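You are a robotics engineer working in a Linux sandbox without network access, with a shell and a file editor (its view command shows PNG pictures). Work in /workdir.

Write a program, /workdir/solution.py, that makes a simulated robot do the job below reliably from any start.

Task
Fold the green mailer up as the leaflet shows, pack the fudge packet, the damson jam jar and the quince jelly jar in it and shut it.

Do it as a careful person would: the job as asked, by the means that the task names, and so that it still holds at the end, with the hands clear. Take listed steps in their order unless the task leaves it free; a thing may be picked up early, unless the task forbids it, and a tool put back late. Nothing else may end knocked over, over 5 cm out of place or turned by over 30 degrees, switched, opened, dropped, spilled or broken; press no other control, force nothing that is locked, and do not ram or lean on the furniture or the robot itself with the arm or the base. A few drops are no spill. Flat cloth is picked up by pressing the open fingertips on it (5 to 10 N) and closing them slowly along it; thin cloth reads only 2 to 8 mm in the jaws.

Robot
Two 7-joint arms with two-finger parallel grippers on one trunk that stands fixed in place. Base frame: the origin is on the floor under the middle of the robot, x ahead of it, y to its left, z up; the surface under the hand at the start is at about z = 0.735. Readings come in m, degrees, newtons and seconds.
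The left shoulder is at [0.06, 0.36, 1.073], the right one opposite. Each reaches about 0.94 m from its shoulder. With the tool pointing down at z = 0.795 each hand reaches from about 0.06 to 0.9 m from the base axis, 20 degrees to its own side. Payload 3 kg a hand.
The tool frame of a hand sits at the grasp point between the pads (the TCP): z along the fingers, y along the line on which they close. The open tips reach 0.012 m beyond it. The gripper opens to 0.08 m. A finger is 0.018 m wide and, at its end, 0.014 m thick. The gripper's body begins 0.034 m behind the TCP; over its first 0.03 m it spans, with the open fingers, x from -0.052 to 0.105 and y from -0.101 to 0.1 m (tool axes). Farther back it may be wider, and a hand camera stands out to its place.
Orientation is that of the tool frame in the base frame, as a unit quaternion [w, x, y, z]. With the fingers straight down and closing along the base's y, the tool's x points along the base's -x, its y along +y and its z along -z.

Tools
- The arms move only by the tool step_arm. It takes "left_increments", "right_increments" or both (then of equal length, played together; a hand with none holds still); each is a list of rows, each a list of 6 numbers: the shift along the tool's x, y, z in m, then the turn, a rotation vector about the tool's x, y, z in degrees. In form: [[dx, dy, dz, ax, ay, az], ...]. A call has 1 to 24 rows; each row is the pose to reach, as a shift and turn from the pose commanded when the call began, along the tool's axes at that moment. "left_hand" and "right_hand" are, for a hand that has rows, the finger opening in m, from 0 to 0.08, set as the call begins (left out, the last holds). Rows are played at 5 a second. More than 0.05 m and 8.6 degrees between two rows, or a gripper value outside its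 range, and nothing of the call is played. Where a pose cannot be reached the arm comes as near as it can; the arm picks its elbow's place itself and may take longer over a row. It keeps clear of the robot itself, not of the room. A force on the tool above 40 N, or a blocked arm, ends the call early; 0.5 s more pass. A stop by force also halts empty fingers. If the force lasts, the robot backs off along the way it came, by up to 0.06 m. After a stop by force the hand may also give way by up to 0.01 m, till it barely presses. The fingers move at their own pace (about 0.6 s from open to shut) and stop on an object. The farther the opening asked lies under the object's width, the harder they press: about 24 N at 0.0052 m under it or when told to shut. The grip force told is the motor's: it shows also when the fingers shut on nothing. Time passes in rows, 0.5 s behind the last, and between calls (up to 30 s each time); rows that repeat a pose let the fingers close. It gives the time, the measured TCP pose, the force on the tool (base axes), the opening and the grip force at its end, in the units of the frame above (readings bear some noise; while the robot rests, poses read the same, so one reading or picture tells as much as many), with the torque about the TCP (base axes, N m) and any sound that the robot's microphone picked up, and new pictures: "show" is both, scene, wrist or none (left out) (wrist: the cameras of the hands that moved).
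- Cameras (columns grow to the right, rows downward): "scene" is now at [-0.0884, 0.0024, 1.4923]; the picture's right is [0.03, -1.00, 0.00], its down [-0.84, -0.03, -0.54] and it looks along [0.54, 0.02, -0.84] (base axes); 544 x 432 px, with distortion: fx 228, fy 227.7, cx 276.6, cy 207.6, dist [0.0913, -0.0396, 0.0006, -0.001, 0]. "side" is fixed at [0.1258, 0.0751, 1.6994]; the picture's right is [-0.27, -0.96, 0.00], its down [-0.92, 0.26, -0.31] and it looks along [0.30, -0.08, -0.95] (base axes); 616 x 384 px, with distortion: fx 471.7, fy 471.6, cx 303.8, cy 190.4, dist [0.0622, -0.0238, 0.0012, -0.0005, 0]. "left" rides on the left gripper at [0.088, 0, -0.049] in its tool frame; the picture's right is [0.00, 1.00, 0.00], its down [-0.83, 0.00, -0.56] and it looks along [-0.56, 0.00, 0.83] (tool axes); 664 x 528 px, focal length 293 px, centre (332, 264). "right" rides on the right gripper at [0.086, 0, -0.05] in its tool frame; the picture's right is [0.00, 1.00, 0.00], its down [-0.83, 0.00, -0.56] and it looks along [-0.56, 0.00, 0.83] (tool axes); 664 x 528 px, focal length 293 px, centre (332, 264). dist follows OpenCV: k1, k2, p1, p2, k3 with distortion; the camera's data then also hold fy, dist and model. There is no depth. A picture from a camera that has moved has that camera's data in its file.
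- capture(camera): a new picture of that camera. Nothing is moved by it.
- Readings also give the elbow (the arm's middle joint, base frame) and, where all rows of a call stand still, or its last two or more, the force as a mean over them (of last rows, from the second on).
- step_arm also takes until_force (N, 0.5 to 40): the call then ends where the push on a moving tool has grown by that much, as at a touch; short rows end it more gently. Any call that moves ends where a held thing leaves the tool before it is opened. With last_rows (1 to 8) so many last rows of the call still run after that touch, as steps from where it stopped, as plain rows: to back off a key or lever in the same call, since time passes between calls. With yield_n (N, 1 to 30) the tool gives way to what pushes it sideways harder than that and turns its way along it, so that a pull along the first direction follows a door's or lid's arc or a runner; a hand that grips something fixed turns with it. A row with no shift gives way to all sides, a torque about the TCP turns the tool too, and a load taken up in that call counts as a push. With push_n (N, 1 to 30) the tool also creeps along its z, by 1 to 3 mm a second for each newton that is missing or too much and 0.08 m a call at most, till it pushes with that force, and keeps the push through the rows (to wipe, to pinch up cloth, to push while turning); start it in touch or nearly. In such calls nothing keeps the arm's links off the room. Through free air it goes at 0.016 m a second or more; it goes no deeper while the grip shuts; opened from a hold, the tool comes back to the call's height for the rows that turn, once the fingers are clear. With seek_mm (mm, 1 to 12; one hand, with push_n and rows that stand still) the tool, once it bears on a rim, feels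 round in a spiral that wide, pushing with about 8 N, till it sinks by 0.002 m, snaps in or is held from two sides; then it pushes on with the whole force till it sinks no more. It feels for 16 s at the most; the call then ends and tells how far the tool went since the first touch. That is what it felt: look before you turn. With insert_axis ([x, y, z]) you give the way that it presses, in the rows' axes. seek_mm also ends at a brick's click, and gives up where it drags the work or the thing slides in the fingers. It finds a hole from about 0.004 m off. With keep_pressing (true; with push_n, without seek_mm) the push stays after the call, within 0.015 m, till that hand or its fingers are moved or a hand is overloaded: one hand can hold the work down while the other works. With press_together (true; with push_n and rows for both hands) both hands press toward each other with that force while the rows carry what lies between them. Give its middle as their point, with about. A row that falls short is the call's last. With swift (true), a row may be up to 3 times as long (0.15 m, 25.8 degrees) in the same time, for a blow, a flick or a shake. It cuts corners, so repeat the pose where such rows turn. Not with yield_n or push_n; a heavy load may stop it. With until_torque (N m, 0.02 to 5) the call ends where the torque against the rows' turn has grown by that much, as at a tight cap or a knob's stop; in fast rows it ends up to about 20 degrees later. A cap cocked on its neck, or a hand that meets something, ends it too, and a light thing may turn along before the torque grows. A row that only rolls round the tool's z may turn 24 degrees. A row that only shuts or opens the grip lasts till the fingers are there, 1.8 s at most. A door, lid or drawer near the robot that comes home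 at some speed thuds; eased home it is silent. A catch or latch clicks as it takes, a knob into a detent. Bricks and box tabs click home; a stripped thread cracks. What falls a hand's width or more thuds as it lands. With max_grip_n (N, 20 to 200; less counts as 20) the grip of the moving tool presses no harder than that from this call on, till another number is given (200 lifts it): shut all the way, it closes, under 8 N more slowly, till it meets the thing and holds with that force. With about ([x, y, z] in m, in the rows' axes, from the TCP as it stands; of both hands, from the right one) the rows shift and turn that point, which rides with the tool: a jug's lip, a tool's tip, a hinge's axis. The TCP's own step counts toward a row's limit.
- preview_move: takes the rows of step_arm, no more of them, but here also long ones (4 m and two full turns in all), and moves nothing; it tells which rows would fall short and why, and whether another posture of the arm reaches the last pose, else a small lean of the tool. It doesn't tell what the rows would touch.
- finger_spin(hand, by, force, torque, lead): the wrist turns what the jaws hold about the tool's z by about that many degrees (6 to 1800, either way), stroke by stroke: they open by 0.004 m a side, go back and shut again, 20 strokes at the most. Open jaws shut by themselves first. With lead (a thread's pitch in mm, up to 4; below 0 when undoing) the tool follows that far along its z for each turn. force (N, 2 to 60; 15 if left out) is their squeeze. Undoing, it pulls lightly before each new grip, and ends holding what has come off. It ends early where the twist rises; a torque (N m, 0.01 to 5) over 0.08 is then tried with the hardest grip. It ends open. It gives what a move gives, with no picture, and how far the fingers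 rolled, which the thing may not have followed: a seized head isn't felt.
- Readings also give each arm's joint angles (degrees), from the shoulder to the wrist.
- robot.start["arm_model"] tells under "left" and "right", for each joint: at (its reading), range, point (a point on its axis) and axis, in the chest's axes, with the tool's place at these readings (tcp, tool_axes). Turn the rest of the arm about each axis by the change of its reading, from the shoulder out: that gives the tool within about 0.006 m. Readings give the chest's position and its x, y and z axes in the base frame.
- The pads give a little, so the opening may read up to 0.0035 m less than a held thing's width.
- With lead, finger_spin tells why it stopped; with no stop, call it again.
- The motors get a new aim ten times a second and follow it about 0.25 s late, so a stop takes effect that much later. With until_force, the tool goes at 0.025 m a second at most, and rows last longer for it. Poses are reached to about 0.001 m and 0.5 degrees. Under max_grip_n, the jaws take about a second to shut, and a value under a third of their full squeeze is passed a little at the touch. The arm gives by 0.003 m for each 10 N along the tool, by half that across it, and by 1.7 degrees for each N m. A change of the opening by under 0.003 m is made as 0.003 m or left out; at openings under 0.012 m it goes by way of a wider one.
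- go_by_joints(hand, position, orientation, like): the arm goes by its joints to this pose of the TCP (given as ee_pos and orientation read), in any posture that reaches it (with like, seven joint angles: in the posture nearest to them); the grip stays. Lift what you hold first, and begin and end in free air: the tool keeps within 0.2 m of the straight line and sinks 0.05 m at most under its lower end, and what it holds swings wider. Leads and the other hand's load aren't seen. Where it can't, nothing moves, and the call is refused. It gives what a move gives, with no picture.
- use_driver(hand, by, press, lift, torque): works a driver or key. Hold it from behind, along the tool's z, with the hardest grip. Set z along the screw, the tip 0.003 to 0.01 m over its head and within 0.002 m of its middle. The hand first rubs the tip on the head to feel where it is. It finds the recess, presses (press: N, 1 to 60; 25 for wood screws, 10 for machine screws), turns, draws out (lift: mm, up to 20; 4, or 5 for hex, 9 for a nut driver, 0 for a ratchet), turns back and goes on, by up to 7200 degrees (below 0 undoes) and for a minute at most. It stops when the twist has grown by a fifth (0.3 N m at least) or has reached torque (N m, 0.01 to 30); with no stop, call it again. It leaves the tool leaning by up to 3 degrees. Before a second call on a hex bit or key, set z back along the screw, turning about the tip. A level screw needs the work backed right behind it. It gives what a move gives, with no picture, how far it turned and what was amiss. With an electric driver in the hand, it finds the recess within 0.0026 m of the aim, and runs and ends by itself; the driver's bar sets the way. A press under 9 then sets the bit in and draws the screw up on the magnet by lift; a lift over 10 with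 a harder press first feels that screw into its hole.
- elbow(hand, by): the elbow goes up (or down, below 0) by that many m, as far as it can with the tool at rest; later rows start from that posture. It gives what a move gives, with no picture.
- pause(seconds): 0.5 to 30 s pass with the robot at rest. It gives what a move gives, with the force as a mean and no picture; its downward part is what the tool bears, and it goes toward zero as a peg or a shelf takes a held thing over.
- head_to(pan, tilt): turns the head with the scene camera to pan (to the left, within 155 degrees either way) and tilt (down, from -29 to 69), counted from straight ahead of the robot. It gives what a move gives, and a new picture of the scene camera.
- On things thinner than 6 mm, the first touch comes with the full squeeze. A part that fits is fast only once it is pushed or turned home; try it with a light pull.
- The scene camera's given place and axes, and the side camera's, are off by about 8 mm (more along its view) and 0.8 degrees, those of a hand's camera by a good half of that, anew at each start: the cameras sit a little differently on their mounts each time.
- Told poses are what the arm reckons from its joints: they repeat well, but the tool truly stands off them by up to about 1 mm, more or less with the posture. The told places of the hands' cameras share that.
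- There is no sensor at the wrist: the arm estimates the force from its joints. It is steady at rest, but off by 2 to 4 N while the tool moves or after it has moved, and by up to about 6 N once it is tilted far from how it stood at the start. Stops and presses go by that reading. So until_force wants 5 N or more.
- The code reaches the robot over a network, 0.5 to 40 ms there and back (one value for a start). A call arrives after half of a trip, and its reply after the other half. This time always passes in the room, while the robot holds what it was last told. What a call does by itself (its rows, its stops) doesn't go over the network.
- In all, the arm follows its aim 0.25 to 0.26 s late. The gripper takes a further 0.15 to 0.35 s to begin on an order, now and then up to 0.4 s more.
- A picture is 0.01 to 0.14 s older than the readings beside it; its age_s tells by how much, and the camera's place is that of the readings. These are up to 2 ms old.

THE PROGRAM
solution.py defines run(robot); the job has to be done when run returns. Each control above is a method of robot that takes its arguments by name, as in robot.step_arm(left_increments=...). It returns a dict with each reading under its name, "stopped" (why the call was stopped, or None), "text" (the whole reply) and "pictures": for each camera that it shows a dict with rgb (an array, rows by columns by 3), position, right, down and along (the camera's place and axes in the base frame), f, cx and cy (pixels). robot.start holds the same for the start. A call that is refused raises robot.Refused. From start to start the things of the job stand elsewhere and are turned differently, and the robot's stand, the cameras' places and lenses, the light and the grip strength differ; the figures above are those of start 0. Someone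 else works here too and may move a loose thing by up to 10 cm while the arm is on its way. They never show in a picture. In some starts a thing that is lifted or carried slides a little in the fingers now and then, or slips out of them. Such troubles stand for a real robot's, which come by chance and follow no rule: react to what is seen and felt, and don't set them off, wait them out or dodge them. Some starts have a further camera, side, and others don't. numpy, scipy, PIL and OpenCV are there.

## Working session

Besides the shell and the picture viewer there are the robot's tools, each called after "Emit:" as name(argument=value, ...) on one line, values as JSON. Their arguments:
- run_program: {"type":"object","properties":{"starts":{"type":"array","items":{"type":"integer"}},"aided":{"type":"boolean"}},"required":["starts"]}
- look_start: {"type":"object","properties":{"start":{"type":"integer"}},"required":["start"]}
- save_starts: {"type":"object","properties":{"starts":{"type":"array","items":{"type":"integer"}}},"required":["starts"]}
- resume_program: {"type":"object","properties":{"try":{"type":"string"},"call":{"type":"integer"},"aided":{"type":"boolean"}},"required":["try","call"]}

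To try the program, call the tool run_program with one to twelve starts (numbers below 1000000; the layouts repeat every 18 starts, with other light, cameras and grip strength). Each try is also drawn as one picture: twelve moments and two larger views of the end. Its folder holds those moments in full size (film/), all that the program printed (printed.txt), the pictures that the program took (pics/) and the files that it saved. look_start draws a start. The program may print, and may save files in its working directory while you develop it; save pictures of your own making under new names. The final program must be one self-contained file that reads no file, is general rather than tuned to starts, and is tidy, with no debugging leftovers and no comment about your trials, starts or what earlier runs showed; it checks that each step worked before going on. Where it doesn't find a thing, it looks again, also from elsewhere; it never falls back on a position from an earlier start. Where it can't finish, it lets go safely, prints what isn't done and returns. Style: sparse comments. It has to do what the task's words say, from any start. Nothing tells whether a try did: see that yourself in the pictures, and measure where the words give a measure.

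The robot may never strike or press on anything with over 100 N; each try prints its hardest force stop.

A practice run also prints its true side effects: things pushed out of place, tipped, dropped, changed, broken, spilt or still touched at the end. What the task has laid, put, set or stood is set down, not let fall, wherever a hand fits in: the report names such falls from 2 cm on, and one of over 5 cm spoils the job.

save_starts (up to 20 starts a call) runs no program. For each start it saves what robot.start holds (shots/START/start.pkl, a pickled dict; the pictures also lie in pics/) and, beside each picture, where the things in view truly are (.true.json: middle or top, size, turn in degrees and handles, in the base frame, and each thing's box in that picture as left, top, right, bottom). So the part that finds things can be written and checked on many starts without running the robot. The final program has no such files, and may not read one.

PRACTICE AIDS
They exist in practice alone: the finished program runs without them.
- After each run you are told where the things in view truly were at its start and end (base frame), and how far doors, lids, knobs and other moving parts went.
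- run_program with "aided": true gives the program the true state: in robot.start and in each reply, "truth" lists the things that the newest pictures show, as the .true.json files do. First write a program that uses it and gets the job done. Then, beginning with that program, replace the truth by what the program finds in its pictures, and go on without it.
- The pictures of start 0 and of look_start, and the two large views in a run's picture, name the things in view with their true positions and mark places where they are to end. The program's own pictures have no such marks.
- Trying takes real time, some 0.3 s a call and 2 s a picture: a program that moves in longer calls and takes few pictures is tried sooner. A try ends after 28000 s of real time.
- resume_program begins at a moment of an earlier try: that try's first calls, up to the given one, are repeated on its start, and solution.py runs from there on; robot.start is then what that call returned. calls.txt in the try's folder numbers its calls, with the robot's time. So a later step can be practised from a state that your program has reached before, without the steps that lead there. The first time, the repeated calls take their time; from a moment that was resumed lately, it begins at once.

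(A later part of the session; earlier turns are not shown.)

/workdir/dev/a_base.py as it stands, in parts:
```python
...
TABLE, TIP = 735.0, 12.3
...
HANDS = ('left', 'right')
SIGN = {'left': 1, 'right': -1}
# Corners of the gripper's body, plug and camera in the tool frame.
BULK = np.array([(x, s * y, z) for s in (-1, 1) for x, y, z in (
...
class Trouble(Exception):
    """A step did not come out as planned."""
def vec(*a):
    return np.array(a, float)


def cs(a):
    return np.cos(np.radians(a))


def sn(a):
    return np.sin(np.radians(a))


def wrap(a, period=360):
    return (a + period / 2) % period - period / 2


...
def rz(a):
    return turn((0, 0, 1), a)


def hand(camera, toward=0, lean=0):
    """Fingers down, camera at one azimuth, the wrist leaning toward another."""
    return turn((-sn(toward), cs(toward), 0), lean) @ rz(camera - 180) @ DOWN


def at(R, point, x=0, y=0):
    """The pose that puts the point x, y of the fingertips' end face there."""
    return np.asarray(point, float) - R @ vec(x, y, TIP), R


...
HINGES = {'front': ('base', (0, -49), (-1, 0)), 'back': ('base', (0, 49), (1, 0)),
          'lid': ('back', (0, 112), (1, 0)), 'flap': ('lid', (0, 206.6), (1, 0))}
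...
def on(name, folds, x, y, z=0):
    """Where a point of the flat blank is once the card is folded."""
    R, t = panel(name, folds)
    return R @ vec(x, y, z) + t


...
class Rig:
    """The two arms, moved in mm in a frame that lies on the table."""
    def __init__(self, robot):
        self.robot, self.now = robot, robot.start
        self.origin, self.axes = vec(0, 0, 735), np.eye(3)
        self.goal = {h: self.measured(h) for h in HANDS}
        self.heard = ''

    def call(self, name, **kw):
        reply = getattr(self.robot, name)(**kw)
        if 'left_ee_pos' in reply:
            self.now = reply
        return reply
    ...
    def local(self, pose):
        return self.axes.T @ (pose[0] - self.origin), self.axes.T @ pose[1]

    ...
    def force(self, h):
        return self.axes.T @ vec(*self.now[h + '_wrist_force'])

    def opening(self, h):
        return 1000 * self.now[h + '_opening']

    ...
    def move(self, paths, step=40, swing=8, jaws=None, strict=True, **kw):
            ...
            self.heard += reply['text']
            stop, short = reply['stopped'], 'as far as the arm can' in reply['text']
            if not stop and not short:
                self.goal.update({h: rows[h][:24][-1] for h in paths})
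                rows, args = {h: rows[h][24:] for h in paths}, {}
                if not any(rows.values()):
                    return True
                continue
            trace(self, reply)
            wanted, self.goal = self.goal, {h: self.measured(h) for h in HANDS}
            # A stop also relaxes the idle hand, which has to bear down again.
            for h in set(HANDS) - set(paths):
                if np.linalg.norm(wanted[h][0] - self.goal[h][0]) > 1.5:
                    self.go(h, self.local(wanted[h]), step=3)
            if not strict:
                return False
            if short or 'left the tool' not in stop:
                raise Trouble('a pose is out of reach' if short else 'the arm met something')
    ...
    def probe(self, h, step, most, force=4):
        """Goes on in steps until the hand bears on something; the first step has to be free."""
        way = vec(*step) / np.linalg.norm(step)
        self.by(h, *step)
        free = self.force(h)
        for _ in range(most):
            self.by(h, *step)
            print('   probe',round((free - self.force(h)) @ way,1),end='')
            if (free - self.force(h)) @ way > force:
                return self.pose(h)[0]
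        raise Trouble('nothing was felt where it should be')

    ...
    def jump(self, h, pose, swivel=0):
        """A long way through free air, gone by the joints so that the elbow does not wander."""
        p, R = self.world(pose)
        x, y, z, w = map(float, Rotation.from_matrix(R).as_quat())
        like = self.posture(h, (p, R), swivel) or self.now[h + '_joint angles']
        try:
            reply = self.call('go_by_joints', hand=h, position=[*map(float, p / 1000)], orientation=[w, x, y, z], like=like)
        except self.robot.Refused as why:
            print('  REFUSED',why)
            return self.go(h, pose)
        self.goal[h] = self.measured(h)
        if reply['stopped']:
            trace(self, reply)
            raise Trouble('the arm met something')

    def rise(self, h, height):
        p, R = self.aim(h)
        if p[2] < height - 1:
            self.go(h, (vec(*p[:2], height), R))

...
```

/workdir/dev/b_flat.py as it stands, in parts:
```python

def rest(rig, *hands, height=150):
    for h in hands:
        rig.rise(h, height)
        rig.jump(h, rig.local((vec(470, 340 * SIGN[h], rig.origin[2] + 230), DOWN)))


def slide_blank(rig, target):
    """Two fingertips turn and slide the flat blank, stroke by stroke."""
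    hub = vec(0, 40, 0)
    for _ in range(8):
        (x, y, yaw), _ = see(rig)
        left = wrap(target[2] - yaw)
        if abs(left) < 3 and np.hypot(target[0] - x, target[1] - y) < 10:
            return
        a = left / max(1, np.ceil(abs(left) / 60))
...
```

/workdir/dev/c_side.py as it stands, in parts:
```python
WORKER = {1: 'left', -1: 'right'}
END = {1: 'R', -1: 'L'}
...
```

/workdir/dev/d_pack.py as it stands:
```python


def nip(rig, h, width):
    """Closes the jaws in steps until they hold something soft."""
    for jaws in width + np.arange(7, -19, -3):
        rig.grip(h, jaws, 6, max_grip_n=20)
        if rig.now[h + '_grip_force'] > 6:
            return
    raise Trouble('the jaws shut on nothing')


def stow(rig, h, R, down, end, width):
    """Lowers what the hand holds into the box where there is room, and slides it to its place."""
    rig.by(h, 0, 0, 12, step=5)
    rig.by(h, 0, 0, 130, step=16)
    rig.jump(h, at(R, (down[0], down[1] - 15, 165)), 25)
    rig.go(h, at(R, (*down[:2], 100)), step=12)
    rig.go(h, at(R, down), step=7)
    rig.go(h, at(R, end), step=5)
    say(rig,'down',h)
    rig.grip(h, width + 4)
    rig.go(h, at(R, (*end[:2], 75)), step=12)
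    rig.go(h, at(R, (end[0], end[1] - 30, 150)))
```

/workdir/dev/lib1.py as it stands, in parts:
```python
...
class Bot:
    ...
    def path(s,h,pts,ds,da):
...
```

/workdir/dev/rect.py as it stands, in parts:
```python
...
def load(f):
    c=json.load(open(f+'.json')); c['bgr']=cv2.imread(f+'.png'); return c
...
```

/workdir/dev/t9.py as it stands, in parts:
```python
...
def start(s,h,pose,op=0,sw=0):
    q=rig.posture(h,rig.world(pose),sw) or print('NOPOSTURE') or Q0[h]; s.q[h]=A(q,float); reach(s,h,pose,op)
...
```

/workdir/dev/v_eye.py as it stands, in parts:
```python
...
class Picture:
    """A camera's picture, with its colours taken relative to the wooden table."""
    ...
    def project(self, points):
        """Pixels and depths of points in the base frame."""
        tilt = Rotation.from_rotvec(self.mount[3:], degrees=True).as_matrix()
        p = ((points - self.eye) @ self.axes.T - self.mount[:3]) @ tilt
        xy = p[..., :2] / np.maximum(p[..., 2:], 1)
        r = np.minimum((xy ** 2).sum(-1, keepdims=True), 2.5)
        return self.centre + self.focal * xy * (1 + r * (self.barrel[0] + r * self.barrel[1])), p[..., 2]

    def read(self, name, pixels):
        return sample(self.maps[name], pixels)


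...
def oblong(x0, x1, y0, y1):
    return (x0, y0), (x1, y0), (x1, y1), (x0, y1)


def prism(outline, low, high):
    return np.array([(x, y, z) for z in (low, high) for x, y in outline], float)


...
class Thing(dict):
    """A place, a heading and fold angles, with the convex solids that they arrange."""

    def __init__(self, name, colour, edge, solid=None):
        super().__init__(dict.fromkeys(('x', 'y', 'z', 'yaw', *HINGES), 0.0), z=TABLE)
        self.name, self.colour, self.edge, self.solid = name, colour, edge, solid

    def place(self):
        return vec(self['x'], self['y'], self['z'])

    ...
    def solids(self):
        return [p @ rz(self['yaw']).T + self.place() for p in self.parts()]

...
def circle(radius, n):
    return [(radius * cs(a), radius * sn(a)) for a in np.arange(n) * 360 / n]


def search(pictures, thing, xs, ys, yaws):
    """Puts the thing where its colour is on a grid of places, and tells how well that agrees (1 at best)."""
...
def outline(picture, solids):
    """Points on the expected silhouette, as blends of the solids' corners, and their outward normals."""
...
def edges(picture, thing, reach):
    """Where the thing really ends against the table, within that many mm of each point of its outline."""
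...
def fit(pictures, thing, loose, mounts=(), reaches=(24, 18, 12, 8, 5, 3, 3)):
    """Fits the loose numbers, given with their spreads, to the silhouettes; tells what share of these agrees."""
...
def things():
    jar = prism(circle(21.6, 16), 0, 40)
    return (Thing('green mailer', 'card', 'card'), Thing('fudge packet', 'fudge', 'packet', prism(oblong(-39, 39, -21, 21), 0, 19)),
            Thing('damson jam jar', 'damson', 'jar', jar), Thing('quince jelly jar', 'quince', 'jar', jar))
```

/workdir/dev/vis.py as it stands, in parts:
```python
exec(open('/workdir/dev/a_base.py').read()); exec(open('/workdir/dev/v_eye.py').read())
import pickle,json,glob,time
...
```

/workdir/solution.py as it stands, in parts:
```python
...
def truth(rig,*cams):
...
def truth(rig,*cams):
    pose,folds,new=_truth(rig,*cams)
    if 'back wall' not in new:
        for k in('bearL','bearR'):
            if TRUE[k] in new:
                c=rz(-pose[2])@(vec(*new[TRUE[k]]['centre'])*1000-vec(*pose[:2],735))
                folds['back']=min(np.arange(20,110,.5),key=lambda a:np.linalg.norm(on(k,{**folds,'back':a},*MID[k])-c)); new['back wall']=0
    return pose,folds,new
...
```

```bash
mkdir -p /workdir/p && cd /workdir/p && cp ../dev/{a_base.py,v_eye.py,b_flat.py,c_side.py,d_pack.py,e_shut.py} . 
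python3 - <<'E'
s=open('a_base.py').read()
s=s.replace("""        self.heard = ''

    def call""","""        self.heard = ''
        self.mounts = {camera: np.zeros(6) for camera in CAMERAS}
        self.box, *self.items = things()
        self.site = vec(470, 60)

    def call""")
s=s.replace("SIGN = {'left': 1, 'right': -1}\n","CAMERAS = (*HANDS, 'scene')\nSIGN = {'left': 1, 'right': -1}\n")
s=s.replace("            trace(self, reply)\n","            trace(self, reply)  #D\n")
s=s.replace("            print('   probe',round((free - self.force(h)) @ way,1),end='')\n","")
s=s.replace("""        except self.robot.Refused as why:
            print('  REFUSED',why)
""","""        except self.robot.Refused:
            print('  REFUSED jump', h, p.round())  #D
""")
open('a_base.py','w').write(s)
E
cat > w_look.py <<'E'


def snap(rig, *cameras):
    return [Picture(rig.call('capture', camera=c)['pictures'][c], rig.mounts[c]) for c in cameras or CAMERAS]


def rest(rig, *hands, height=150):
    """Beside the work, with the hand's camera looking at it."""
    for h in hands:
        s = SIGN[h]
        rig.rise(h, height)
        rig.jump(h, rig.local(at(hand(-90 * s, 90 * s, 65), (*rig.site + (0, 240 * s), TABLE + 200))), 25)


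def hunt(pictures, thing, near=None):
    """Searches the table, or only that many mm round the thing's last place."""
    step, period = (15, 360) if thing.solid is None else (7, thing.period)
    xs, ys, yaws = np.arange(200, 850, step), np.arange(-600, 620, step), np.arange(0, period, 10)
    if near:
        xs, ys = (thing[k] + np.arange(-near, near + 1, step) for k in 'xy')
    last = dict(thing)
    if search(pictures, thing, xs, ys, yaws) > .4:
        return True
    thing.update(last)
    return False


def survey(rig):
    """Finds the blank, and learns from several views of it how the cameras really sit."""
    rig.call('head_to', pan=0, tilt=55)
    rest(rig, *HANDS)
    for _ in range(3):
        pictures = snap(rig, 'scene')
        for h in HANDS:
            for x, camera in (440, 180), (520, 0):
                rig.jump(h, rig.local((vec(x, 60 + 60 * SIGN[h], TABLE + 240), hand(camera))))
                pictures += snap(rig, h)
            rest(rig, h)
            pictures += snap(rig, h)
        pictures += snap(rig, 'scene')
        if not hunt(pictures, rig.box):
            continue
        quality = fit(pictures, rig.box, dict(x=30, y=30, yaw=20), rig.mounts.values(), (30, 24, 18, 12, 8, 5, 3, 2, 2))
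        error(rig, f'survey {quality:.2f}')  #D
        print({k: v.round(1).tolist() for k, v in rig.mounts.items()})  #D
        if quality > .7:
            for item in rig.items:
                found = hunt(pictures, item)
                quality = fit(pictures, item, item.loose)
                error(rig, f'{found} {quality:.2f}', item)  #D
            return
        for mount in rig.mounts.values():
            mount[:] = 0
    raise Trouble('the blank was not found')
E
python3 - <<'E'
s=open('/workdir/p/v_eye.py').read()
s=s.replace("""    def __init__(self, name, colour, edge, solid=None):""","""    def __init__(self, name, colour, edge, solid=None, period=360):""")
s=s.replace("""        self.name, self.colour, self.edge, self.solid = name, colour, edge, solid
""","""        self.name, self.colour, self.edge, self.solid, self.period = name, colour, edge, solid, period
        self.loose = dict(x=20, y=20, yaw=20) if period > 10 else dict(x=20, y=20)
""")
s=s.replace("""prism(oblong(-39, 39, -21, 21), 0, 19)),
            Thing('damson jam jar', 'damson', 'jar', jar), Thing('quince jelly jar', 'quince', 'jar', jar))""","""prism(oblong(-39, 39, -21, 21), 0, 19), 180),
            Thing('damson jam jar', 'damson', 'jar', jar, 1), Thing('quince jelly jar', 'quince', 'jar', jar, 1))""")
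open('/workdir/p/v_eye.py','w').write(s)
E
cat > z_dbg.py <<'E'

import json, time as _time, traceback
TRUE={'base':'green mailer','front':'front wall','back':'back wall','lid':'lid','flap':'tuck flap'}
for n,w in(('L','left'),('R','right')):
    for k,v in(('fear','front ear'),('bear','back ear'),('out','outer wall'),('top','wall top'),('in','inner wall'),('wing','lid wing')): TRUE[k+n]=w+' '+v
MID={'base':(0,0),'front':(0,-80),'back':(0,80.6),'lid':(0,159.4)}
for n,s in(('L',-1),('R',1)):
    for k,v in(('fear',(108.8,-79)),('bear',(108.8,79)),('out',(122.4,0)),('top',(157.3,0)),('in',(191.3,0)),('wing',(102.5,159.1))): MID[k+n]=(s*v[0],v[1])
TH,NEW,COUNT,LOG,STATES={},{},[0],{},{}
_call=Rig.call
def _counted(self,name,**kw):
    COUNT[0]+=1; r=_call(self,name,**kw)
    if name=='capture':
        LOG[COUNT[0]]=r.get('truth') or []
        for x in LOG[COUNT[0]]: k=x['name'].replace('green mailer ',''); TH[k]=NEW[k]=x
    else: NEW.clear()
    return r
Rig.call=_counted
def extra(t): return ' | '.join(l for l in t.split('\n') if l and not l.startswith(('time','left_','right_','chest','head','left joints','right joints','stops so','truth')))
def trace(rig,reply):
    if 'as was asked' in (reply['stopped'] or ''): return
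    print('  MSG',COUNT[0],extra(reply['text'])[:200]); say(rig,'  ',*HANDS)
def say(rig,tag,*hs):
    for h in hs: print(f"{tag} {h[0]} p={rig.pose(h)[0].round().astype(int)} F={rig.force(h).round().astype(int)} o={rig.opening(h):.0f} q={np.round(rig.now[h+'_joint angles']).astype(int)}".replace('  ',' '))
def true_box(TH=TH,new=NEW):
    folds={k:TH[v]['now'] for k,v in TRUE.items() if 'now' in TH.get(v,{})}
    def fresh(k): return k=='base' or (TRUE[k] in new and fresh(HINGES[k][0]))
    ks=[k for k in MID if TRUE[k] in new and fresh(k)]
    m=TH.get('green mailer')
    if m is None: return None,folds
    if len(ks)<2: return (m['centre'][0]*1000,m['centre'][1]*1000,m['yaw']),folds
    P=np.array([on(k,folds,*MID[k])[:2] for k in ks]); Q=np.array([new[TRUE[k]]['centre'][:2] for k in ks])*1000
    a=(P-P.mean(0))@[1,1j]; b=(Q-Q.mean(0))@[1,1j]; yaw=np.degrees(np.angle((b*a.conj()).sum()))
    return (*(Q.mean(0)-rz(yaw)[:2,:2]@P.mean(0)),yaw),folds
def error(rig,tag,item=None):
    if not TH:
        t=rig.box if item is None else item
        return print(COUNT[0],tag,t.name[:6],' '.join(f'{k}={v:.0f}' for k,v in t.items() if abs(v)>4 and k!='z'))
    if item is not None:
        x=TH.get(item.name)
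        if x: print(COUNT[0],tag,item.name[:6],f"at {item['x']:.0f},{item['y']:.0f} err {item['x']-1000*x['centre'][0]:.1f},{item['y']-1000*x['centre'][1]:.1f}",f"{wrap(item['yaw']-x['yaw'],180):.1f}"*(item.period>10),f"tilt{x['tilt']}"*(x['tilt']>0))
        return
    pose,folds=true_box(); b=rig.box; d=rz(-pose[2])@vec(b['x']-pose[0],b['y']-pose[1],0)
    print(COUNT[0],tag,f"at {pose[0]:.0f},{pose[1]:.0f},{pose[2]:.0f} err {d[0]:.1f},{d[1]:.1f},{wrap(b['yaw']-pose[2]):.1f}",' '.join(f"{k}={v:.0f}{'?'*(TRUE[k] not in NEW)}"+f"({b[k]-v:+.0f})"*int(abs(b[k]-v)>3) for k,v in folds.items() if abs(v)>4 or abs(b[k]-v)>4),f"t{TH['green mailer']['tilt']}"*(TH['green mailer']['tilt']>0))
def look(rig,tag,*cams,only=None):
    if not TH: return
    for c in cams or ('scene',): rig.call('capture',camera=c)
    pose,folds=true_box(); m=TH['green mailer']
    d=rig.axes.T@(vec(*pose[:2],735)-rig.origin)
    print(COUNT[0],tag,' '.join(f"{k}={v:.0f}{'?'*(TRUE[k] not in NEW)}" for k,v in folds.items() if abs(v)>2.5 and (only is None or k in only.split())),f"|{d[0]:.0f},{d[1]:.0f},{wrap(pose[2]-np.degrees(np.arctan2(rig.axes[1,0],rig.axes[0,0]))):.1f}",f"t{m['tilt']}"*(m['tilt']>0))
def gf(rig,h): return f"g={rig.now[h+'_grip_force']:.1f}"+' CLICK'*('click' in rig.heard)
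VERBOSE=False
def st(rig,s,t):
    A=WORKER[s]; e=END[s]
    F=rig.force(A).round(); M=(rig.axes.T@rig.now[A+'_moment']).round(2); g=gf(rig,A); tail=f"{g} op{rig.opening(A):.1f} {rig.pose(A)[0].round()} {F} {M}"
    if not TH or not VERBOSE: return print(COUNT[0],t,tail)
    for c in CAMERAS: rig.call('capture',camera=c)
    pose,f=true_box(); f={**dict.fromkeys(TRUE,np.nan),**f}; o=f['out'+e]; t2=o+f['top'+e]; i=t2+f['in'+e]
    d=rig.axes.T@(vec(*pose[:2],735)-rig.origin)
    q=lambda k:'?'*(TRUE[k] not in NEW)
    print(COUNT[0],t,f"f{f['front']:.0f}{q('front')} b{f['back']:.0f}{q('back')} l{f['lid']:.0f} o{o:.1f}{q('out'+e)} t{f['top'+e]:.1f}{q('top'+e)} tab{q('in'+e)}={90.83+63.02*cs(o)+6.78*cs(t2)+63.9*cs(i):.2f},{1.5+63.02*sn(o)+6.78*sn(t2)+63.9*sn(i):.1f}",tail,f"box{d[0]:.0f},{d[1]:.0f},{wrap(pose[2]-np.degrees(np.arctan2(rig.axes[1,0],rig.axes[0,0]))):.1f}",'T%s'%TH['green mailer']['tilt'])
def mark(rig,name):
    STATES[name]=dict(call=COUNT[0],mounts={k:v.tolist() for k,v in rig.mounts.items()},things=[{k:float(v) for k,v in t.items()} for t in (rig.box,*rig.items)],
        origin=rig.origin.tolist(),axes=rig.axes.tolist(),site=list(map(float,rig.site)),more={k:float(v) for k,v in vars(rig).items() if isinstance(v,(float,int))},aided=bool(TH))
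    print('@',COUNT[0],name,f"t={rig.now['time']:.0f}")
def restore(rig,S):
    COUNT[0]=S['call']; rig.origin,rig.axes,rig.site=np.array(S['origin']),np.array(S['axes']),np.array(S['site']); vars(rig).update(S['more'])
    for k,v in S['mounts'].items(): rig.mounts[k][:]=v
    for t,v in zip((rig.box,*rig.items),S['things']): t.update(v)
    for x in rig.robot.start.get('truth') or (): TH[x['name'].replace('green mailer ','')]=x
RESUME=STOP=None
def run(robot):
    rig=Rig(robot); names=[f.__name__ for f in STAGES]; first=0
    if RESUME: restore(rig,RESUME[1]); first=names.index(RESUME[0])
    try:
        for f in STAGES[first:]:
            if f.__name__==STOP: break
            mark(rig,f.__name__); f(rig)
        else: print('DONE')
        mark(rig,STOP or 'end')
    except Exception as e:
        print('FAILED',COUNT[0],repr(e),[f'{x.name}:{x.lineno}' for x in traceback.extract_tb(e.__traceback__)][1:])
    json.dump(STATES,open('states.json','w')); json.dump(LOG,open('truth.json','w'))
E
cat > mk.py <<'E'
#!/usr/bin/env python3
"""mk.py [stop=STAGE] [run=N from=STAGE] [v=1] [x=extra.py]"""
import sys,json,glob
a=dict(x.split('=') for x in sys.argv[1:])
files='a_base v_eye w_look b_flat c_side d_pack e_shut y_main z_dbg'.split()
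s=''.join(open(f'/workdir/p/{f}.py').read() for f in files)
if 'x' in a: s+=open('/workdir/p/'+a['x']).read()
if 'stop' in a: s+=f"STOP={a['stop']!r}\n"
if 'v' in a: s+="VERBOSE=True\n"
if 'run' in a:
    d=glob.glob(f"/workdir/runs/{int(a['run']):03d}_*")[0]; S=json.load(open(d+'/states.json'))[a['from']]
    s+=f"RESUME={(a.get('as',a['from']),S)!r}\n"; print(d.split('/')[-1],S['call'])
open('/workdir/solution.py','w').write(s); compile(s,'s','exec')
E
chmod +x mk.py
python3 - <<'E'
s=open('/workdir/p/b_flat.py').read()
i=s.index('def rest'); j=s.index('def slide_blank')
open('/workdir/p/b_flat.py','w').write(s[:i]+s[j:])
E
echo "

STAGES = (survey,)" > y_main.py; ./mk.py
```

```text
(no output)
```

Emit:
run_program(starts=[0,3,8,15], aided=true)

```text
start 0: the program ran to its end; ended at 103 s after 45 calls; force stops 0; side effects: none; picture: runs/122_start0/film.png
truly, at the start (base frame, m): green mailer middle [0.356, -0.044, 0.736], turned -61.0 degrees; fudge packet middle [0.535, -0.258, 0.744], turned -79.0 degrees; green mailer inside top [0.359, -0.042, 0.738], turned -61.0 degrees; damson jam jar middle [0.29, 0.311, 0.755], turned 96.0 degrees; quince jelly jar middle [0.527, 0.223, 0.755], turned 25.0 degrees; leaflet middle [0.75, -0.106, 0.868], turned -99.0 degrees; green mailer left lid wing middle [0.445, 0.123, 0.736], turned to 0.0 degrees (shut 90.0, open 0.0); green mailer right lid wing middle [0.545, -0.055, 0.736], turned to 0.0 degrees (shut 90.0, open 0.0); green mailer right back ear middle [0.478, -0.1, 0.736], turned to 0.0 degrees (shut 90.0, open 0.0); green mailer tuck flap middle [0.561, 0.071, 0.736], turned to -0.0 degrees (shut 90.0, open 0.0); green mailer left back ear middle [0.372, 0.09, 0.736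], turned to 0.0 degrees (shut 90.0, open 0.0); green mailer right inner wall middle [0.449, -0.211, 0.736], turned to -0.0 degrees (shut 90.0, open 0.0); green mailer right wall top middle [0.433, -0.181, 0.736], turned to -0.0 degrees (shut 90.0, open 0.0); green mailer lid middle [0.495, 0.034, 0.736], turned to -0.0 degrees (shut 90.0, open 0.0); green mailer right outer wall middle [0.416, -0.151, 0.736], turned to -0.0 degrees (shut 90.0, open 0.0); green mailer back wall middle [0.426, -0.004, 0.736], turned to -0.0 degrees (shut 90.0, open 0.0)
truly, at the end (base frame, m): green mailer middle [0.356, -0.044, 0.736], turned -61.0 degrees; fudge packet middle [0.535, -0.258, 0.744], turned -79.0 degrees; green mailer inside top [0.359, -0.042, 0.738], turned -61.0 degrees; damson jam jar middle [0.29, 0.311, 0.755], turned 96.0 degrees; quince jelly jar middle [0.527, 0.223, 0.755], turned 25.0 degrees; green mailer right inner wall middle [0.449, -0.211, 0.736], turned to -0.0 degrees (shut 90.0, open 0.0); green mailer right wall top middle [0.433, -0.181, 0.736], turned to -0.0 degrees (shut 90.0, open 0.0); green mailer right outer wall middle [0.416, -0.151, 0.736], turned to -0.0 degrees (shut 90.0, open 0.0); green mailer right back ear middle [0.478, -0.1, 0.736], turned to 0.0 degrees (shut 90.0, open 0.0); green mailer right front ear middle [0.34, -0.177, 0.736], turned to -0.0 degrees (shut 90.0, open 0.0); green mailer right lid wing middle [0.545, -0.055, 0.736], turned to 0.0 degrees (shut 90.0, open 0.0); green mailer left lid wing middle [0.445, 0.123, 0.736], turned to 0.0 degrees (shut 90.0, open 0.0); green mailer back wall middle [0.426, -0.004, 0.736], turned to -0.0 degrees (shut 90.0, open 0.0); green mailer front wall middle [0.286, -0.083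, 0.736], turned to 0.0 degrees (shut 90.0, open 0.0); green mailer lid middle [0.495, 0.034, 0.736], turned to -0.0 degrees (shut 90.0, open 0.0); leaflet middle [0.75, -0.106, 0.868], turned -99.0 degrees
truly, parts that move: green mailer left lid wing turns from 90 (shut) to 0 (open) degrees: 0 at the start, 0 to 0 on the way, 0 at the end; green mailer right lid wing turns from 90 (shut) to 0 (open) degrees: 0 at the start, 0 to 0 on the way, 0 at the end; green mailer right back ear turns from 90 (shut) to 0 (open) degrees: 0 at the start, 0 to 0 on the way, 0 at the end; green mailer tuck flap turns from 90 (shut) to 0 (open) degrees: -0 at the start, -0 to -0 on the way, -0 at the end; green mailer left back ear turns from 90 (shut) to 0 (open) degrees: 0 at the start, 0 to 0 on the way, 0 at the end; green mailer right inner wall turns from 90 (shut) to 0 (open) degrees: -0 at the start, -0 to -0 on the way, -0 at the end; green mailer right wall top turns from 90 (shut) to 0 (open) degrees: -0 at the start, -0 to -0 on the way, -0 at the end; green mailer lid turns from 90 (shut) to 0 (open) degrees: -0 at the start, -0 to -0 on the way, -0 at the end
@ 0 survey t=0
17 survey 0.00 at 356,-44,-61 err 294.9,309.4,-39.2  
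{'left': [0.0, 0.0, 0.0, 0.0, 0.0, 0.0], 'right': [0.0, 0.0, 0.0, 0.0, 0.0, 0.0], 'scene': [0.0, 0.0, 0.0, 0.0, 0.0, 0.0]}
31 survey 0.00 at 356,-44,-61 err 294.9,309.4,-39.2  
{'left': [0.0, 0.0, 0.0, 0.0, 0.0, 0.0], 'right': [0.0, 0.0, 0.0, 0.0, 0.0, 0.0], 'scene': [0.0, 0.0, 0.0, 0.0, 0.0, 0.0]}
45 survey 0.00 at 356,-44,-61 err 294.9,309.4,-39.2  
{'left': [0.0, 0.0, 0.0, 0.0, 0.0, 0.0], 'right': [0.0, 0.0, 0.0, 0.0, 0.0, 0.0], 'scene': [0.0, 0.0, 0.0, 0.0, 0.0, 0.0]}
FAILED 45 Trouble('the blank was not found') ['survey:519']

start 3: the program ran to its end; ended at 103 s after 45 calls; force stops 0; side effects: none; picture: runs/122_start3/film.png
truly, at the start (base frame, m): green mailer middle [0.577, 0.192, 0.736], turned -150.0 degrees; fudge packet middle [0.508, -0.2, 0.744], turned -143.0 degrees; green mailer inside top [0.579, 0.188, 0.738], turned -150.0 degrees; damson jam jar middle [0.594, 0.442, 0.755], turned 93.0 degrees; quince jelly jar middle [0.45, 0.423, 0.755], turned 147.0 degrees; green mailer right lid wing middle [0.569, 0.003, 0.736], turned to 0.0 degrees (shut 90.0, open 0.0); green mailer tuck flap middle [0.695, -0.011, 0.736], turned to -0.0 degrees (shut 90.0, open 0.0); green mailer lid middle [0.657, 0.054, 0.736], turned to -0.0 degrees (shut 90.0, open 0.0); green mailer right back ear middle [0.523, 0.069, 0.736], turned to 0.0 degrees (shut 90.0, open 0.0); green mailer back wall middle [0.618, 0.122, 0.736], turned to -0.0 degrees (shut 90.0, open 0.0); green mailer left lid wing middle [0.746, 0.106, 0.736], turned to 0.0 degrees (shut 90.0, open 0.0); green mailer right outer wall middle [0.471, 0.13, 0.736], turned to -0.0 degrees (shut 90.0, open 0.0); green mailer right wall top middle [0.441, 0.112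, 0.736], turned to -0.0 degrees (shut 90.0, open 0.0); green mailer right inner wall middle [0.412, 0.095, 0.736], turned to -0.0 degrees (shut 90.0, open 0.0); green mailer left back ear middle [0.711, 0.178, 0.736], turned to 0.0 degrees (shut 90.0, open 0.0); green mailer front wall middle [0.536, 0.261, 0.736], turned to 0.0 degrees (shut 90.0, open 0.0)
truly, at the end (base frame, m): green mailer middle [0.577, 0.192, 0.736], turned -150.0 degrees; fudge packet middle [0.508, -0.2, 0.744], turned -143.0 degrees; green mailer inside top [0.579, 0.188, 0.738], turned -150.0 degrees; damson jam jar middle [0.594, 0.442, 0.755], turned 93.0 degrees; quince jelly jar middle [0.45, 0.423, 0.755], turned 147.0 degrees; green mailer front wall middle [0.536, 0.261, 0.736], turned to 0.0 degrees (shut 90.0, open 0.0); green mailer right front ear middle [0.443, 0.205, 0.736], turned to -0.0 degrees (shut 90.0, open 0.0); green mailer left front ear middle [0.631, 0.315, 0.736], turned to -0.0 degrees (shut 90.0, open 0.0); green mailer right outer wall middle [0.471, 0.13, 0.736], turned to -0.0 degrees (shut 90.0, open 0.0); green mailer right wall top middle [0.441, 0.112, 0.736], turned to -0.0 degrees (shut 90.0, open 0.0); green mailer right lid wing middle [0.569, 0.003, 0.736], turned to 0.0 degrees (shut 90.0, open 0.0); green mailer left outer wall middle [0.683, 0.253, 0.736], turned to -0.0 degrees (shut 90.0, open 0.0); green mailer right inner wall middle [0.412, 0.095, 0.736], turned to -0.0 degrees (shut 90.0, open 0.0); green mailer back wall middle [0.618, 0.122, 0.736], turned to -0.0 degrees (shut 90.0, open 0.0); green mailer left wall top middle [0.713, 0.271, 0.736], turned to -0.0 degrees (shut 90.0, open 0.0); green mailer right back ear middle [0.523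, 0.069, 0.736], turned to 0.0 degrees (shut 90.0, open 0.0)
truly, parts that move: green mailer right lid wing turns from 90 (shut) to 0 (open) degrees: 0 at the start, 0 to 0 on the way, 0 at the end; green mailer tuck flap turns from 90 (shut) to 0 (open) degrees: -0 at the start, -0 to -0 on the way, -0 at the end; green mailer lid turns from 90 (shut) to 0 (open) degrees: -0 at the start, -0 to -0 on the way, -0 at the end; green mailer right back ear turns from 90 (shut) to 0 (open) degrees: 0 at the start, 0 to 0 on the way, 0 at the end; green mailer back wall turns from 90 (shut) to 0 (open) degrees: -0 at the start, -0 to -0 on the way, -0 at the end; green mailer left lid wing turns from 90 (shut) to 0 (open) degrees: 0 at the start, 0 to 0 on the way, 0 at the end; green mailer right outer wall turns from 90 (shut) to 0 (open) degrees: -0 at the start, -0 to -0 on the way, -0 at the end; green mailer right wall top turns from 90 (shut) to 0 (open) degrees: -0 at the start, -0 to -0 on the way, -0 at the end
@ 0 survey t=0
17 survey 0.04 at 577,192,-150 err -151.4,175.0,147.8  
{'left': [2.3, 0.8, 0.6, -0.0, 0.2, -0.1], 'right': [-1.6, -1.0, 0.2, 0.1, -0.2, 0.0], 'scene': [1.0, -0.2, 0.2, 0.0, 0.2, 0.0]}
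31 survey 0.03 at 577,192,-150 err -74.7,165.5,147.2  
{'left': [5.5, 0.1, 1.0, -0.0, 0.3, 0.0], 'right': [0.4, -6.2, 0.4, 0.5, 0.0, -0.1], 'scene': [0.6, -0.1, -0.1, 0.0, 0.1, 0.1]}
45 survey 0.03 at 577,192,-150 err -125.5,173.9,141.9  
{'left': [2.2, 0.6, -0.6, -0.0, 0.2, -0.0], 'right': [-1.1, -1.3, 1.2, 0.1, -0.2, -0.0], 'scene': [1.4, -0.0, 0.4, -0.0, 0.3, 0.1]}
FAILED 45 Trouble('the blank was not found') ['survey:519']

start 8: the program ran to its end; ended at 102 s after 45 calls; force stops 0; side effects: none; picture: runs/122_start8/film.png
truly, at the start (base frame, m): green mailer middle [0.502, 0.127, 0.736], turned 132.0 degrees; fudge packet middle [0.625, -0.184, 0.744], turned -25.0 degrees; green mailer inside top [0.499, 0.124, 0.738], turned 132.0 degrees; damson jam jar middle [0.442, 0.38, 0.755], turned 124.0 degrees; quince jelly jar middle [0.629, 0.329, 0.755], turned 92.0 degrees; green mailer right front ear middle [0.489, 0.261, 0.736], turned to -0.0 degrees (shut 90.0, open 0.0); green mailer right wall top middle [0.397, 0.245, 0.736], turned to -0.0 degrees (shut 90.0, open 0.0); green mailer right inner wall middle [0.375, 0.27, 0.736], turned to -0.0 degrees (shut 90.0, open 0.0); green mailer right outer wall middle [0.421, 0.219, 0.736], turned to -0.0 degrees (shut 90.0, open 0.0); green mailer front wall middle [0.562, 0.18, 0.736], turned to 0.0 degrees (shut 90.0, open 0.0); green mailer right back ear middle [0.371, 0.156, 0.736], turned to 0.0 degrees (shut 90.0, open 0.0); leaflet middle [0.908, -0.037, 0.868], turned -88.0 degrees; green mailer left inner wall middle [0.629, -0.016, 0.736], turned to -0.0 degrees (shut 90.0, open 0.0); green mailer back wall middle [0.442, 0.074, 0.736], turned to -0.0 degrees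 (shut 90.0, open 0.0); green mailer left wall top middle [0.606, 0.009, 0.736], turned to -0.0 degrees (shut 90.0, open 0.0); green mailer right lid wing middle [0.315, 0.098, 0.736], turned to 0.0 degrees (shut 90.0, open 0.0)
truly, at the end (base frame, m): green mailer middle [0.502, 0.127, 0.736], turned 132.0 degrees; fudge packet middle [0.625, -0.184, 0.744], turned -25.0 degrees; green mailer inside top [0.499, 0.124, 0.738], turned 132.0 degrees; damson jam jar middle [0.442, 0.38, 0.755], turned 124.0 degrees; quince jelly jar middle [0.629, 0.329, 0.755], turned 92.0 degrees; green mailer right front ear middle [0.489, 0.261, 0.736], turned to -0.0 degrees (shut 90.0, open 0.0); green mailer right wall top middle [0.397, 0.245, 0.736], turned to -0.0 degrees (shut 90.0, open 0.0); green mailer right inner wall middle [0.375, 0.27, 0.736], turned to -0.0 degrees (shut 90.0, open 0.0); green mailer right outer wall middle [0.421, 0.219, 0.736], turned to -0.0 degrees (shut 90.0, open 0.0); green mailer left lid wing middle [0.451, -0.055, 0.736], turned to 0.0 degrees (shut 90.0, open 0.0); green mailer front wall middle [0.562, 0.18, 0.736], turned to 0.0 degrees (shut 90.0, open 0.0); green mailer right back ear middle [0.371, 0.156, 0.736], turned to 0.0 degrees (shut 90.0, open 0.0); green mailer left back ear middle [0.515, -0.007, 0.736], turned to 0.0 degrees (shut 90.0, open 0.0); green mailer tuck flap middle [0.326, -0.029, 0.736], turned to -0.0 degrees (shut 90.0, open 0.0); green mailer lid middle [0.383, 0.021, 0.736], turned to -0.0 degrees (shut 90.0, open 0.0); green mailer left inner wall middle [0.629, -0.016, 0.736], turned to -0.0 degrees (shut 90.0, open 0.0)
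truly, parts that move: green mailer right front ear turns from 90 (shut) to 0 (open) degrees: -0 at the start, -0 to -0 on the way, -0 at the end; green mailer right wall top turns from 90 (shut) to 0 (open) degrees: -0 at the start, -0 to -0 on the way, -0 at the end; green mailer right inner wall turns from 90 (shut) to 0 (open) degrees: -0 at the start, -0 to -0 on the way, -0 at the end; green mailer right outer wall turns from 90 (shut) to 0 (open) degrees: -0 at the start, -0 to -0 on the way, -0 at the end; green mailer front wall turns from 90 (shut) to 0 (open) degrees: 0 at the start, 0 to 0 on the way, 0 at the end; green mailer right back ear turns from 90 (shut) to 0 (open) degrees: 0 at the start, 0 to 0 on the way, 0 at the end; green mailer left inner wall turns from 90 (shut) to 0 (open) degrees: -0 at the start, -0 to -0 on the way, -0 at the end; green mailer back wall turns from 90 (shut) to 0 (open) degrees: -0 at the start, -0 to -0 on the way, -0 at the end
@ 0 survey t=0
17 survey 0.12 at 502,127,132 err 54.7,32.4,18.2  
{'left': [4.2, -3.3, 14.1, -0.0, 0.3, 0.4], 'right': [1.7, -4.4, 14.8, -0.0, 0.0, 0.0], 'scene': [0.3, 2.2, 0.7, -0.4, 0.1, 0.1]}
31 survey 0.12 at 502,127,132 err 56.6,32.0,18.5  
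{'left': [4.2, -3.6, 16.2, -0.1, 0.3, 0.4], 'right': [-2.6, -5.3, 17.6, -0.2, 0.1, -0.2], 'scene': [0.1, 2.3, 0.6, -0.4, 0.0, 0.0]}
45 survey 0.12 at 502,127,132 err 54.3,32.1,18.0  
{'left': [5.2, -3.0, 13.3, -0.1, 0.2, 0.4], 'right': [1.4, -4.3, 14.5, 0.0, 0.1, 0.0], 'scene': [0.3, 2.4, 0.8, -0.4, 0.1, 0.1]}
FAILED 45 Trouble('the blank was not found') ['survey:519']

start 15: the program ran to its end; ended at 103 s after 45 calls; force stops 0; side effects: none; picture: runs/122_start15/film.png
truly, at the start (base frame, m): green mailer middle [0.531, 0.182, 0.736], turned -79.0 degrees; fudge packet middle [0.539, -0.218, 0.744], turned 15.0 degrees; green mailer inside top [0.535, 0.182, 0.738], turned -79.0 degrees; damson jam jar middle [0.704, 0.391, 0.755], turned -158.0 degrees; quince jelly jar middle [0.403, 0.358, 0.755], turned 46.0 degrees; green mailer left front ear middle [0.433, 0.274, 0.736], turned to -0.0 degrees (shut 90.0, open 0.0); green mailer left inner wall middle [0.496, 0.37, 0.736], turned to -0.0 degrees (shut 90.0, open 0.0); green mailer left wall top middle [0.502, 0.336, 0.736], turned to -0.0 degrees (shut 90.0, open 0.0); green mailer left outer wall middle [0.508, 0.302, 0.736], turned to -0.0 degrees (shut 90.0, open 0.0); green mailer front wall middle [0.452, 0.167, 0.736], turned to 0.0 degrees (shut 90.0, open 0.0); green mailer left back ear middle [0.588, 0.303, 0.736], turned to 0.0 degrees (shut 90.0, open 0.0); green mailer right inner wall middle [0.566, -0.006, 0.736], turned to -0.0 degrees (shut 90.0, open 0.0); green mailer right wall top middle [0.559, 0.027, 0.736], turned to -0.0 degrees (shut 90.0, open 0.0); green mailer right back ear middle [0.628, 0.089, 0.736], turned to 0.0 degrees (shut 90.0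, open 0.0); green mailer right outer wall middle [0.553, 0.061, 0.736], turned to -0.0 degrees (shut 90.0, open 0.0); green mailer back wall middle [0.61, 0.196, 0.736], turned to -0.0 degrees (shut 90.0, open 0.0)
truly, at the end (base frame, m): green mailer middle [0.531, 0.182, 0.736], turned -79.0 degrees; fudge packet middle [0.539, -0.218, 0.744], turned 15.0 degrees; green mailer inside top [0.535, 0.182, 0.738], turned -79.0 degrees; damson jam jar middle [0.704, 0.391, 0.755], turned -158.0 degrees; quince jelly jar middle [0.403, 0.358, 0.755], turned 46.0 degrees; green mailer left outer wall middle [0.508, 0.302, 0.736], turned to -0.0 degrees (shut 90.0, open 0.0); green mailer left wall top middle [0.502, 0.336, 0.736], turned to -0.0 degrees (shut 90.0, open 0.0); green mailer left front ear middle [0.433, 0.274, 0.736], turned to -0.0 degrees (shut 90.0, open 0.0); green mailer left inner wall middle [0.496, 0.37, 0.736], turned to -0.0 degrees (shut 90.0, open 0.0); green mailer left back ear middle [0.588, 0.303, 0.736], turned to 0.0 degrees (shut 90.0, open 0.0); green mailer front wall middle [0.452, 0.167, 0.736], turned to 0.0 degrees (shut 90.0, open 0.0); green mailer back wall middle [0.61, 0.196, 0.736], turned to -0.0 degrees (shut 90.0, open 0.0); green mailer left lid wing middle [0.668, 0.311, 0.736], turned to 0.0 degrees (shut 90.0, open 0.0); green mailer right inner wall middle [0.566, -0.006, 0.736], turned to -0.0 degrees (shut 90.0, open 0.0); green mailer right wall top middle [0.559, 0.027, 0.736], turned to -0.0 degrees (shut 90.0, open 0.0); green mailer lid middle [0.687, 0.211, 0.736], turned to -0.0 degrees (shut 90.0, open 0.0)
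truly, parts that move: green mailer left front ear turns from 90 (shut) to 0 (open) degrees: -0 at the start, -0 to -0 on the way, -0 at the end; green mailer left inner wall turns from 90 (shut) to 0 (open) degrees: -0 at the start, -0 to -0 on the way, -0 at the end; green mailer left wall top turns from 90 (shut) to 0 (open) degrees: -0 at the start, -0 to -0 on the way, -0 at the end; green mailer left outer wall turns from 90 (shut) to 0 (open) degrees: -0 at the start, -0 to -0 on the way, -0 at the end; green mailer front wall turns from 90 (shut) to 0 (open) degrees: 0 at the start, 0 to 0 on the way, 0 at the end; green mailer left back ear turns from 90 (shut) to 0 (open) degrees: 0 at the start, 0 to 0 on the way, 0 at the end; green mailer right inner wall turns from 90 (shut) to 0 (open) degrees: -0 at the start, -0 to -0 on the way, -0 at the end; green mailer right wall top turns from 90 (shut) to 0 (open) degrees: -0 at the start, -0 to -0 on the way, -0 at the end
@ 0 survey t=0
17 survey 0.11 at 531,182,-79 err 79.9,240.2,29.0  
{'left': [-3.1, -2.7, 1.6, 0.3, -0.3, -0.1], 'right': [-0.1, 1.1, -2.1, -0.1, -0.0, 0.0], 'scene': [0.5, 0.9, 0.0, -0.1, 0.1, 0.0]}
31 survey 0.11 at 531,182,-79 err 80.0,240.1,29.3  
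{'left': [-2.6, -2.9, 1.1, 0.3, -0.3, -0.1], 'right': [-0.1, 1.3, -1.8, -0.0, -0.0, 0.0], 'scene': [0.6, 0.9, 0.0, -0.2, 0.1, 0.0]}
45 survey 0.11 at 531,182,-79 err 79.9,239.9,29.0  
{'left': [-3.3, -3.3, 1.2, 0.3, -0.3, -0.1], 'right': [-0.1, 1.3, -2.0, -0.1, -0.0, -0.0], 'scene': [0.5, 0.8, 0.0, -0.1, 0.1, 0.0]}
FAILED 45 Trouble('the blank was not found') ['survey:519']
```

```bash
cd /workdir/p; cat > off.py <<'E'
for _f in 'a_base v_eye w_look b_flat c_side d_pack e_shut y_main z_dbg'.split(): exec(open(f'/workdir/p/{_f}.py').read())
import glob,time,os,sys
def rundir(n,s='*'): return glob.glob(f'/workdir/runs/{n:03d}_start{s}')[0]
def load(d,call,mounts):
    f=glob.glob(f'{d}/pics/{call:03d}_*.png')[0]; D=json.load(open(f[:-3]+'json')); D['rgb']=cv2.imread(f)[...,::-1]
    p=Picture(D,mounts[f.split('_')[-1][:-4]]); p.rgb=D['rgb']; p.cam=f.split('_')[-1][:-4]; p.call=call; return p
def calls(d): return sorted(int(os.path.basename(f).split('_')[0]) for f in glob.glob(d+'/pics/*.png'))
def settruth(d,cs):
    L=json.load(open(d+'/truth.json')); NEW.clear()
    for c in cs:
        for x in L.get(str(c),()): k=x['name'].replace('green mailer ',''); TH[k]=NEW[k]=x
class R0:
    def __init__(s,d=None,stage=None):
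        s.mounts={c:np.zeros(6) for c in CAMERAS}; s.box,*s.items=things()
        if stage:
            S=json.load(open(d+'/states.json'))[stage]
            for k,v in S['mounts'].items(): s.mounts[k][:]=v
            for t,v in zip((s.box,*s.items),S['things']): t.update(v)
def draw(p,*ts,up=1,reach=3):
    im=cv2.resize(np.ascontiguousarray(p.rgb[...,::-1]),None,fx=up,fy=up,interpolation=cv2.INTER_CUBIC)
    for t in ts:
        S=t.solids(); mix,n=outline(p,S)
        for u in p.project(mix@np.vstack(S))[0]: cv2.circle(im,tuple(np.int32((u+.5)*up)),1,(0,0,255),-1)
        _,mix,n,g,_,_=edges(p,t,reach); u=p.project(mix@np.vstack(S))[0]
        for u in u+n*(g-(u*n).sum(1))[:,None]: cv2.circle(im,tuple(np.int32((u+.5)*up)),1,(0,255,255),-1)
    return im
def sheet(ims,cols=3,w=500,out='/tmp/o.png'):
    ims=[cv2.resize(i if i.ndim==3 else cv2.cvtColor(np.uint8(i*255),cv2.COLOR_GRAY2BGR),(w,w*528//664),interpolation=cv2.INTER_AREA) for i in ims]
    ims+=[ims[0]*0]*(-len(ims)%cols); cv2.imwrite(out,np.vstack([np.hstack(ims[i:i+cols]) for i in range(0,len(ims),cols)]))
E
python3 - <<'E'
from off import *
d=rundir(122,8); r=R0(); P=[load(d,c,r.mounts) for c in calls(d)[:4]]
sheet([p.rgb[...,::-1] for p in P]+[p.maps['card'] for p in P]+[p.maps['wood'] for p in P],4,380)
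E
```

```text
(no output)
```

View /tmp/o.png

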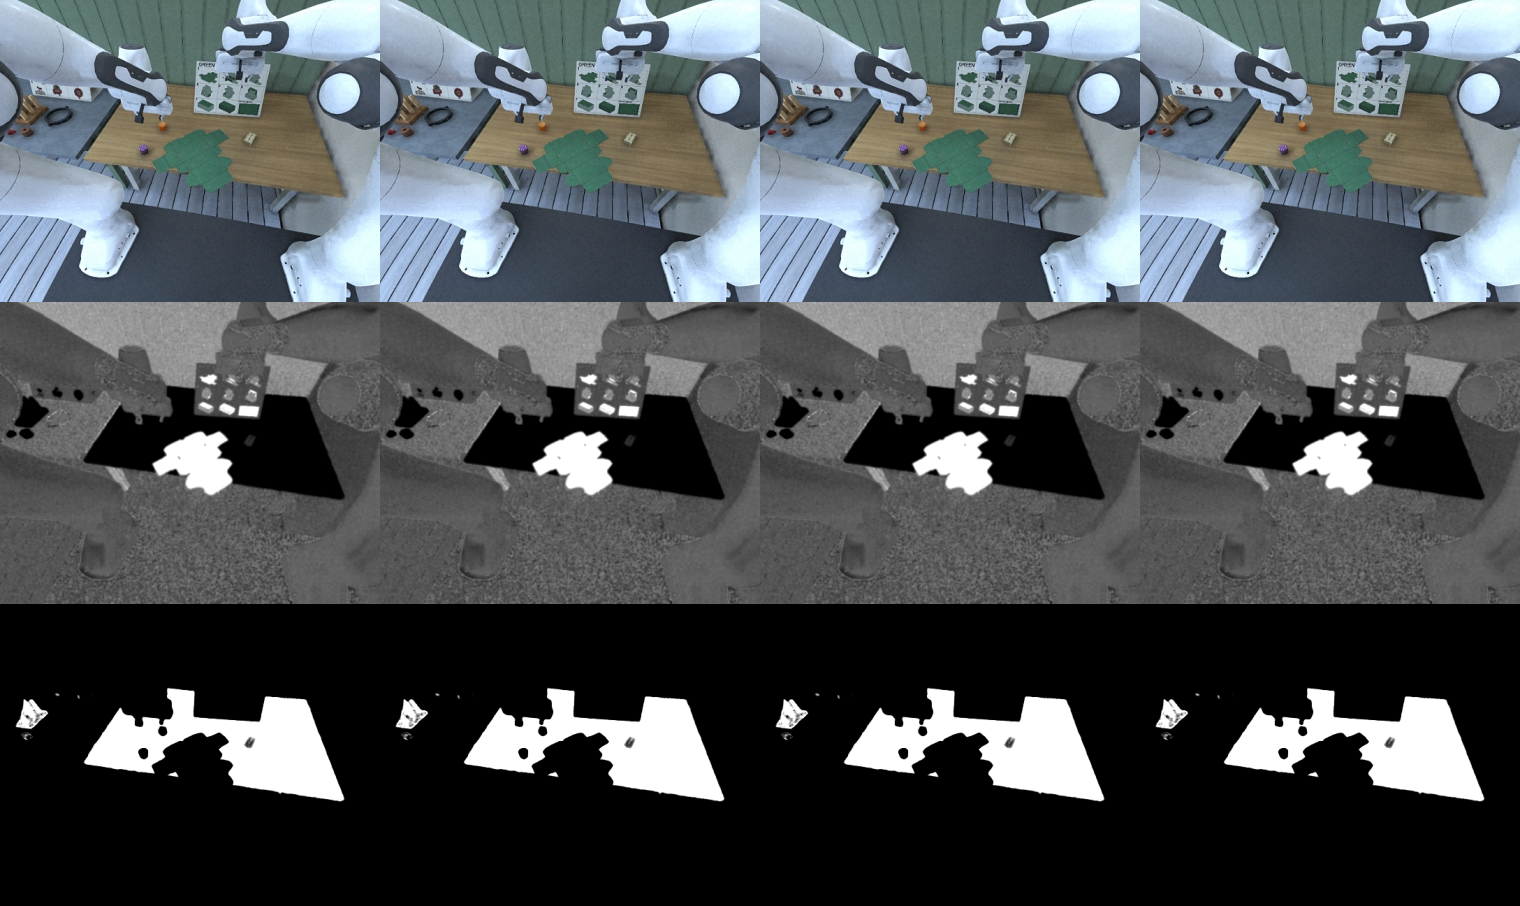

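```bash
cd /workdir/p; ls ../runs/122_start8/pics | grep png | head -16 | tr '\n' ' '; head -18 ../runs/122_start8/calls.txt | tr '\n' ';'; sed -i "s/for f in glob.glob(d+'\/pics\/\*.png'))/for f in glob.glob(d+'\/pics\/*.png') if '\/000_' not in f)/" off.py
python3 - <<'E'
from off import *
d=rundir(122,8); r=R0(); P=[load(d,c,r.mounts) for c in calls(d)[1:5]]
sheet([p.rgb[...,::-1] for p in P]+[p.maps['card'] for p in P]+[p.maps['wood'] for p in P],4,380)
E
```

```text
000_left.png 000_right.png 000_scene.png 000_side.png 001_scene.png 004_scene.png 006_left.png 009_left.png 012_left.png 014_right.png 017_right.png 019_right.png 020_scene.png 021_scene.png 023_left.png 026_left.png 1 1.2 s head_to;2 3.3 s go_by_joints;3 5.9 s go_by_joints;4 5.9 s capture;5 8.7 s go_by_joints;6 8.7 s capture;7 13.8 s go_by_joints;8 13.8 s capture;9 18.9 s go_by_joints;10 18.9 s capture;11 21.4 s go_by_joints;12 21.4 s capture;13 26.6 s go_by_joints;14 26.6 s capture;15 31.4 s go_by_joints;16 31.4 s capture;17 31.5 s capture;18 41.3 s capture;
```

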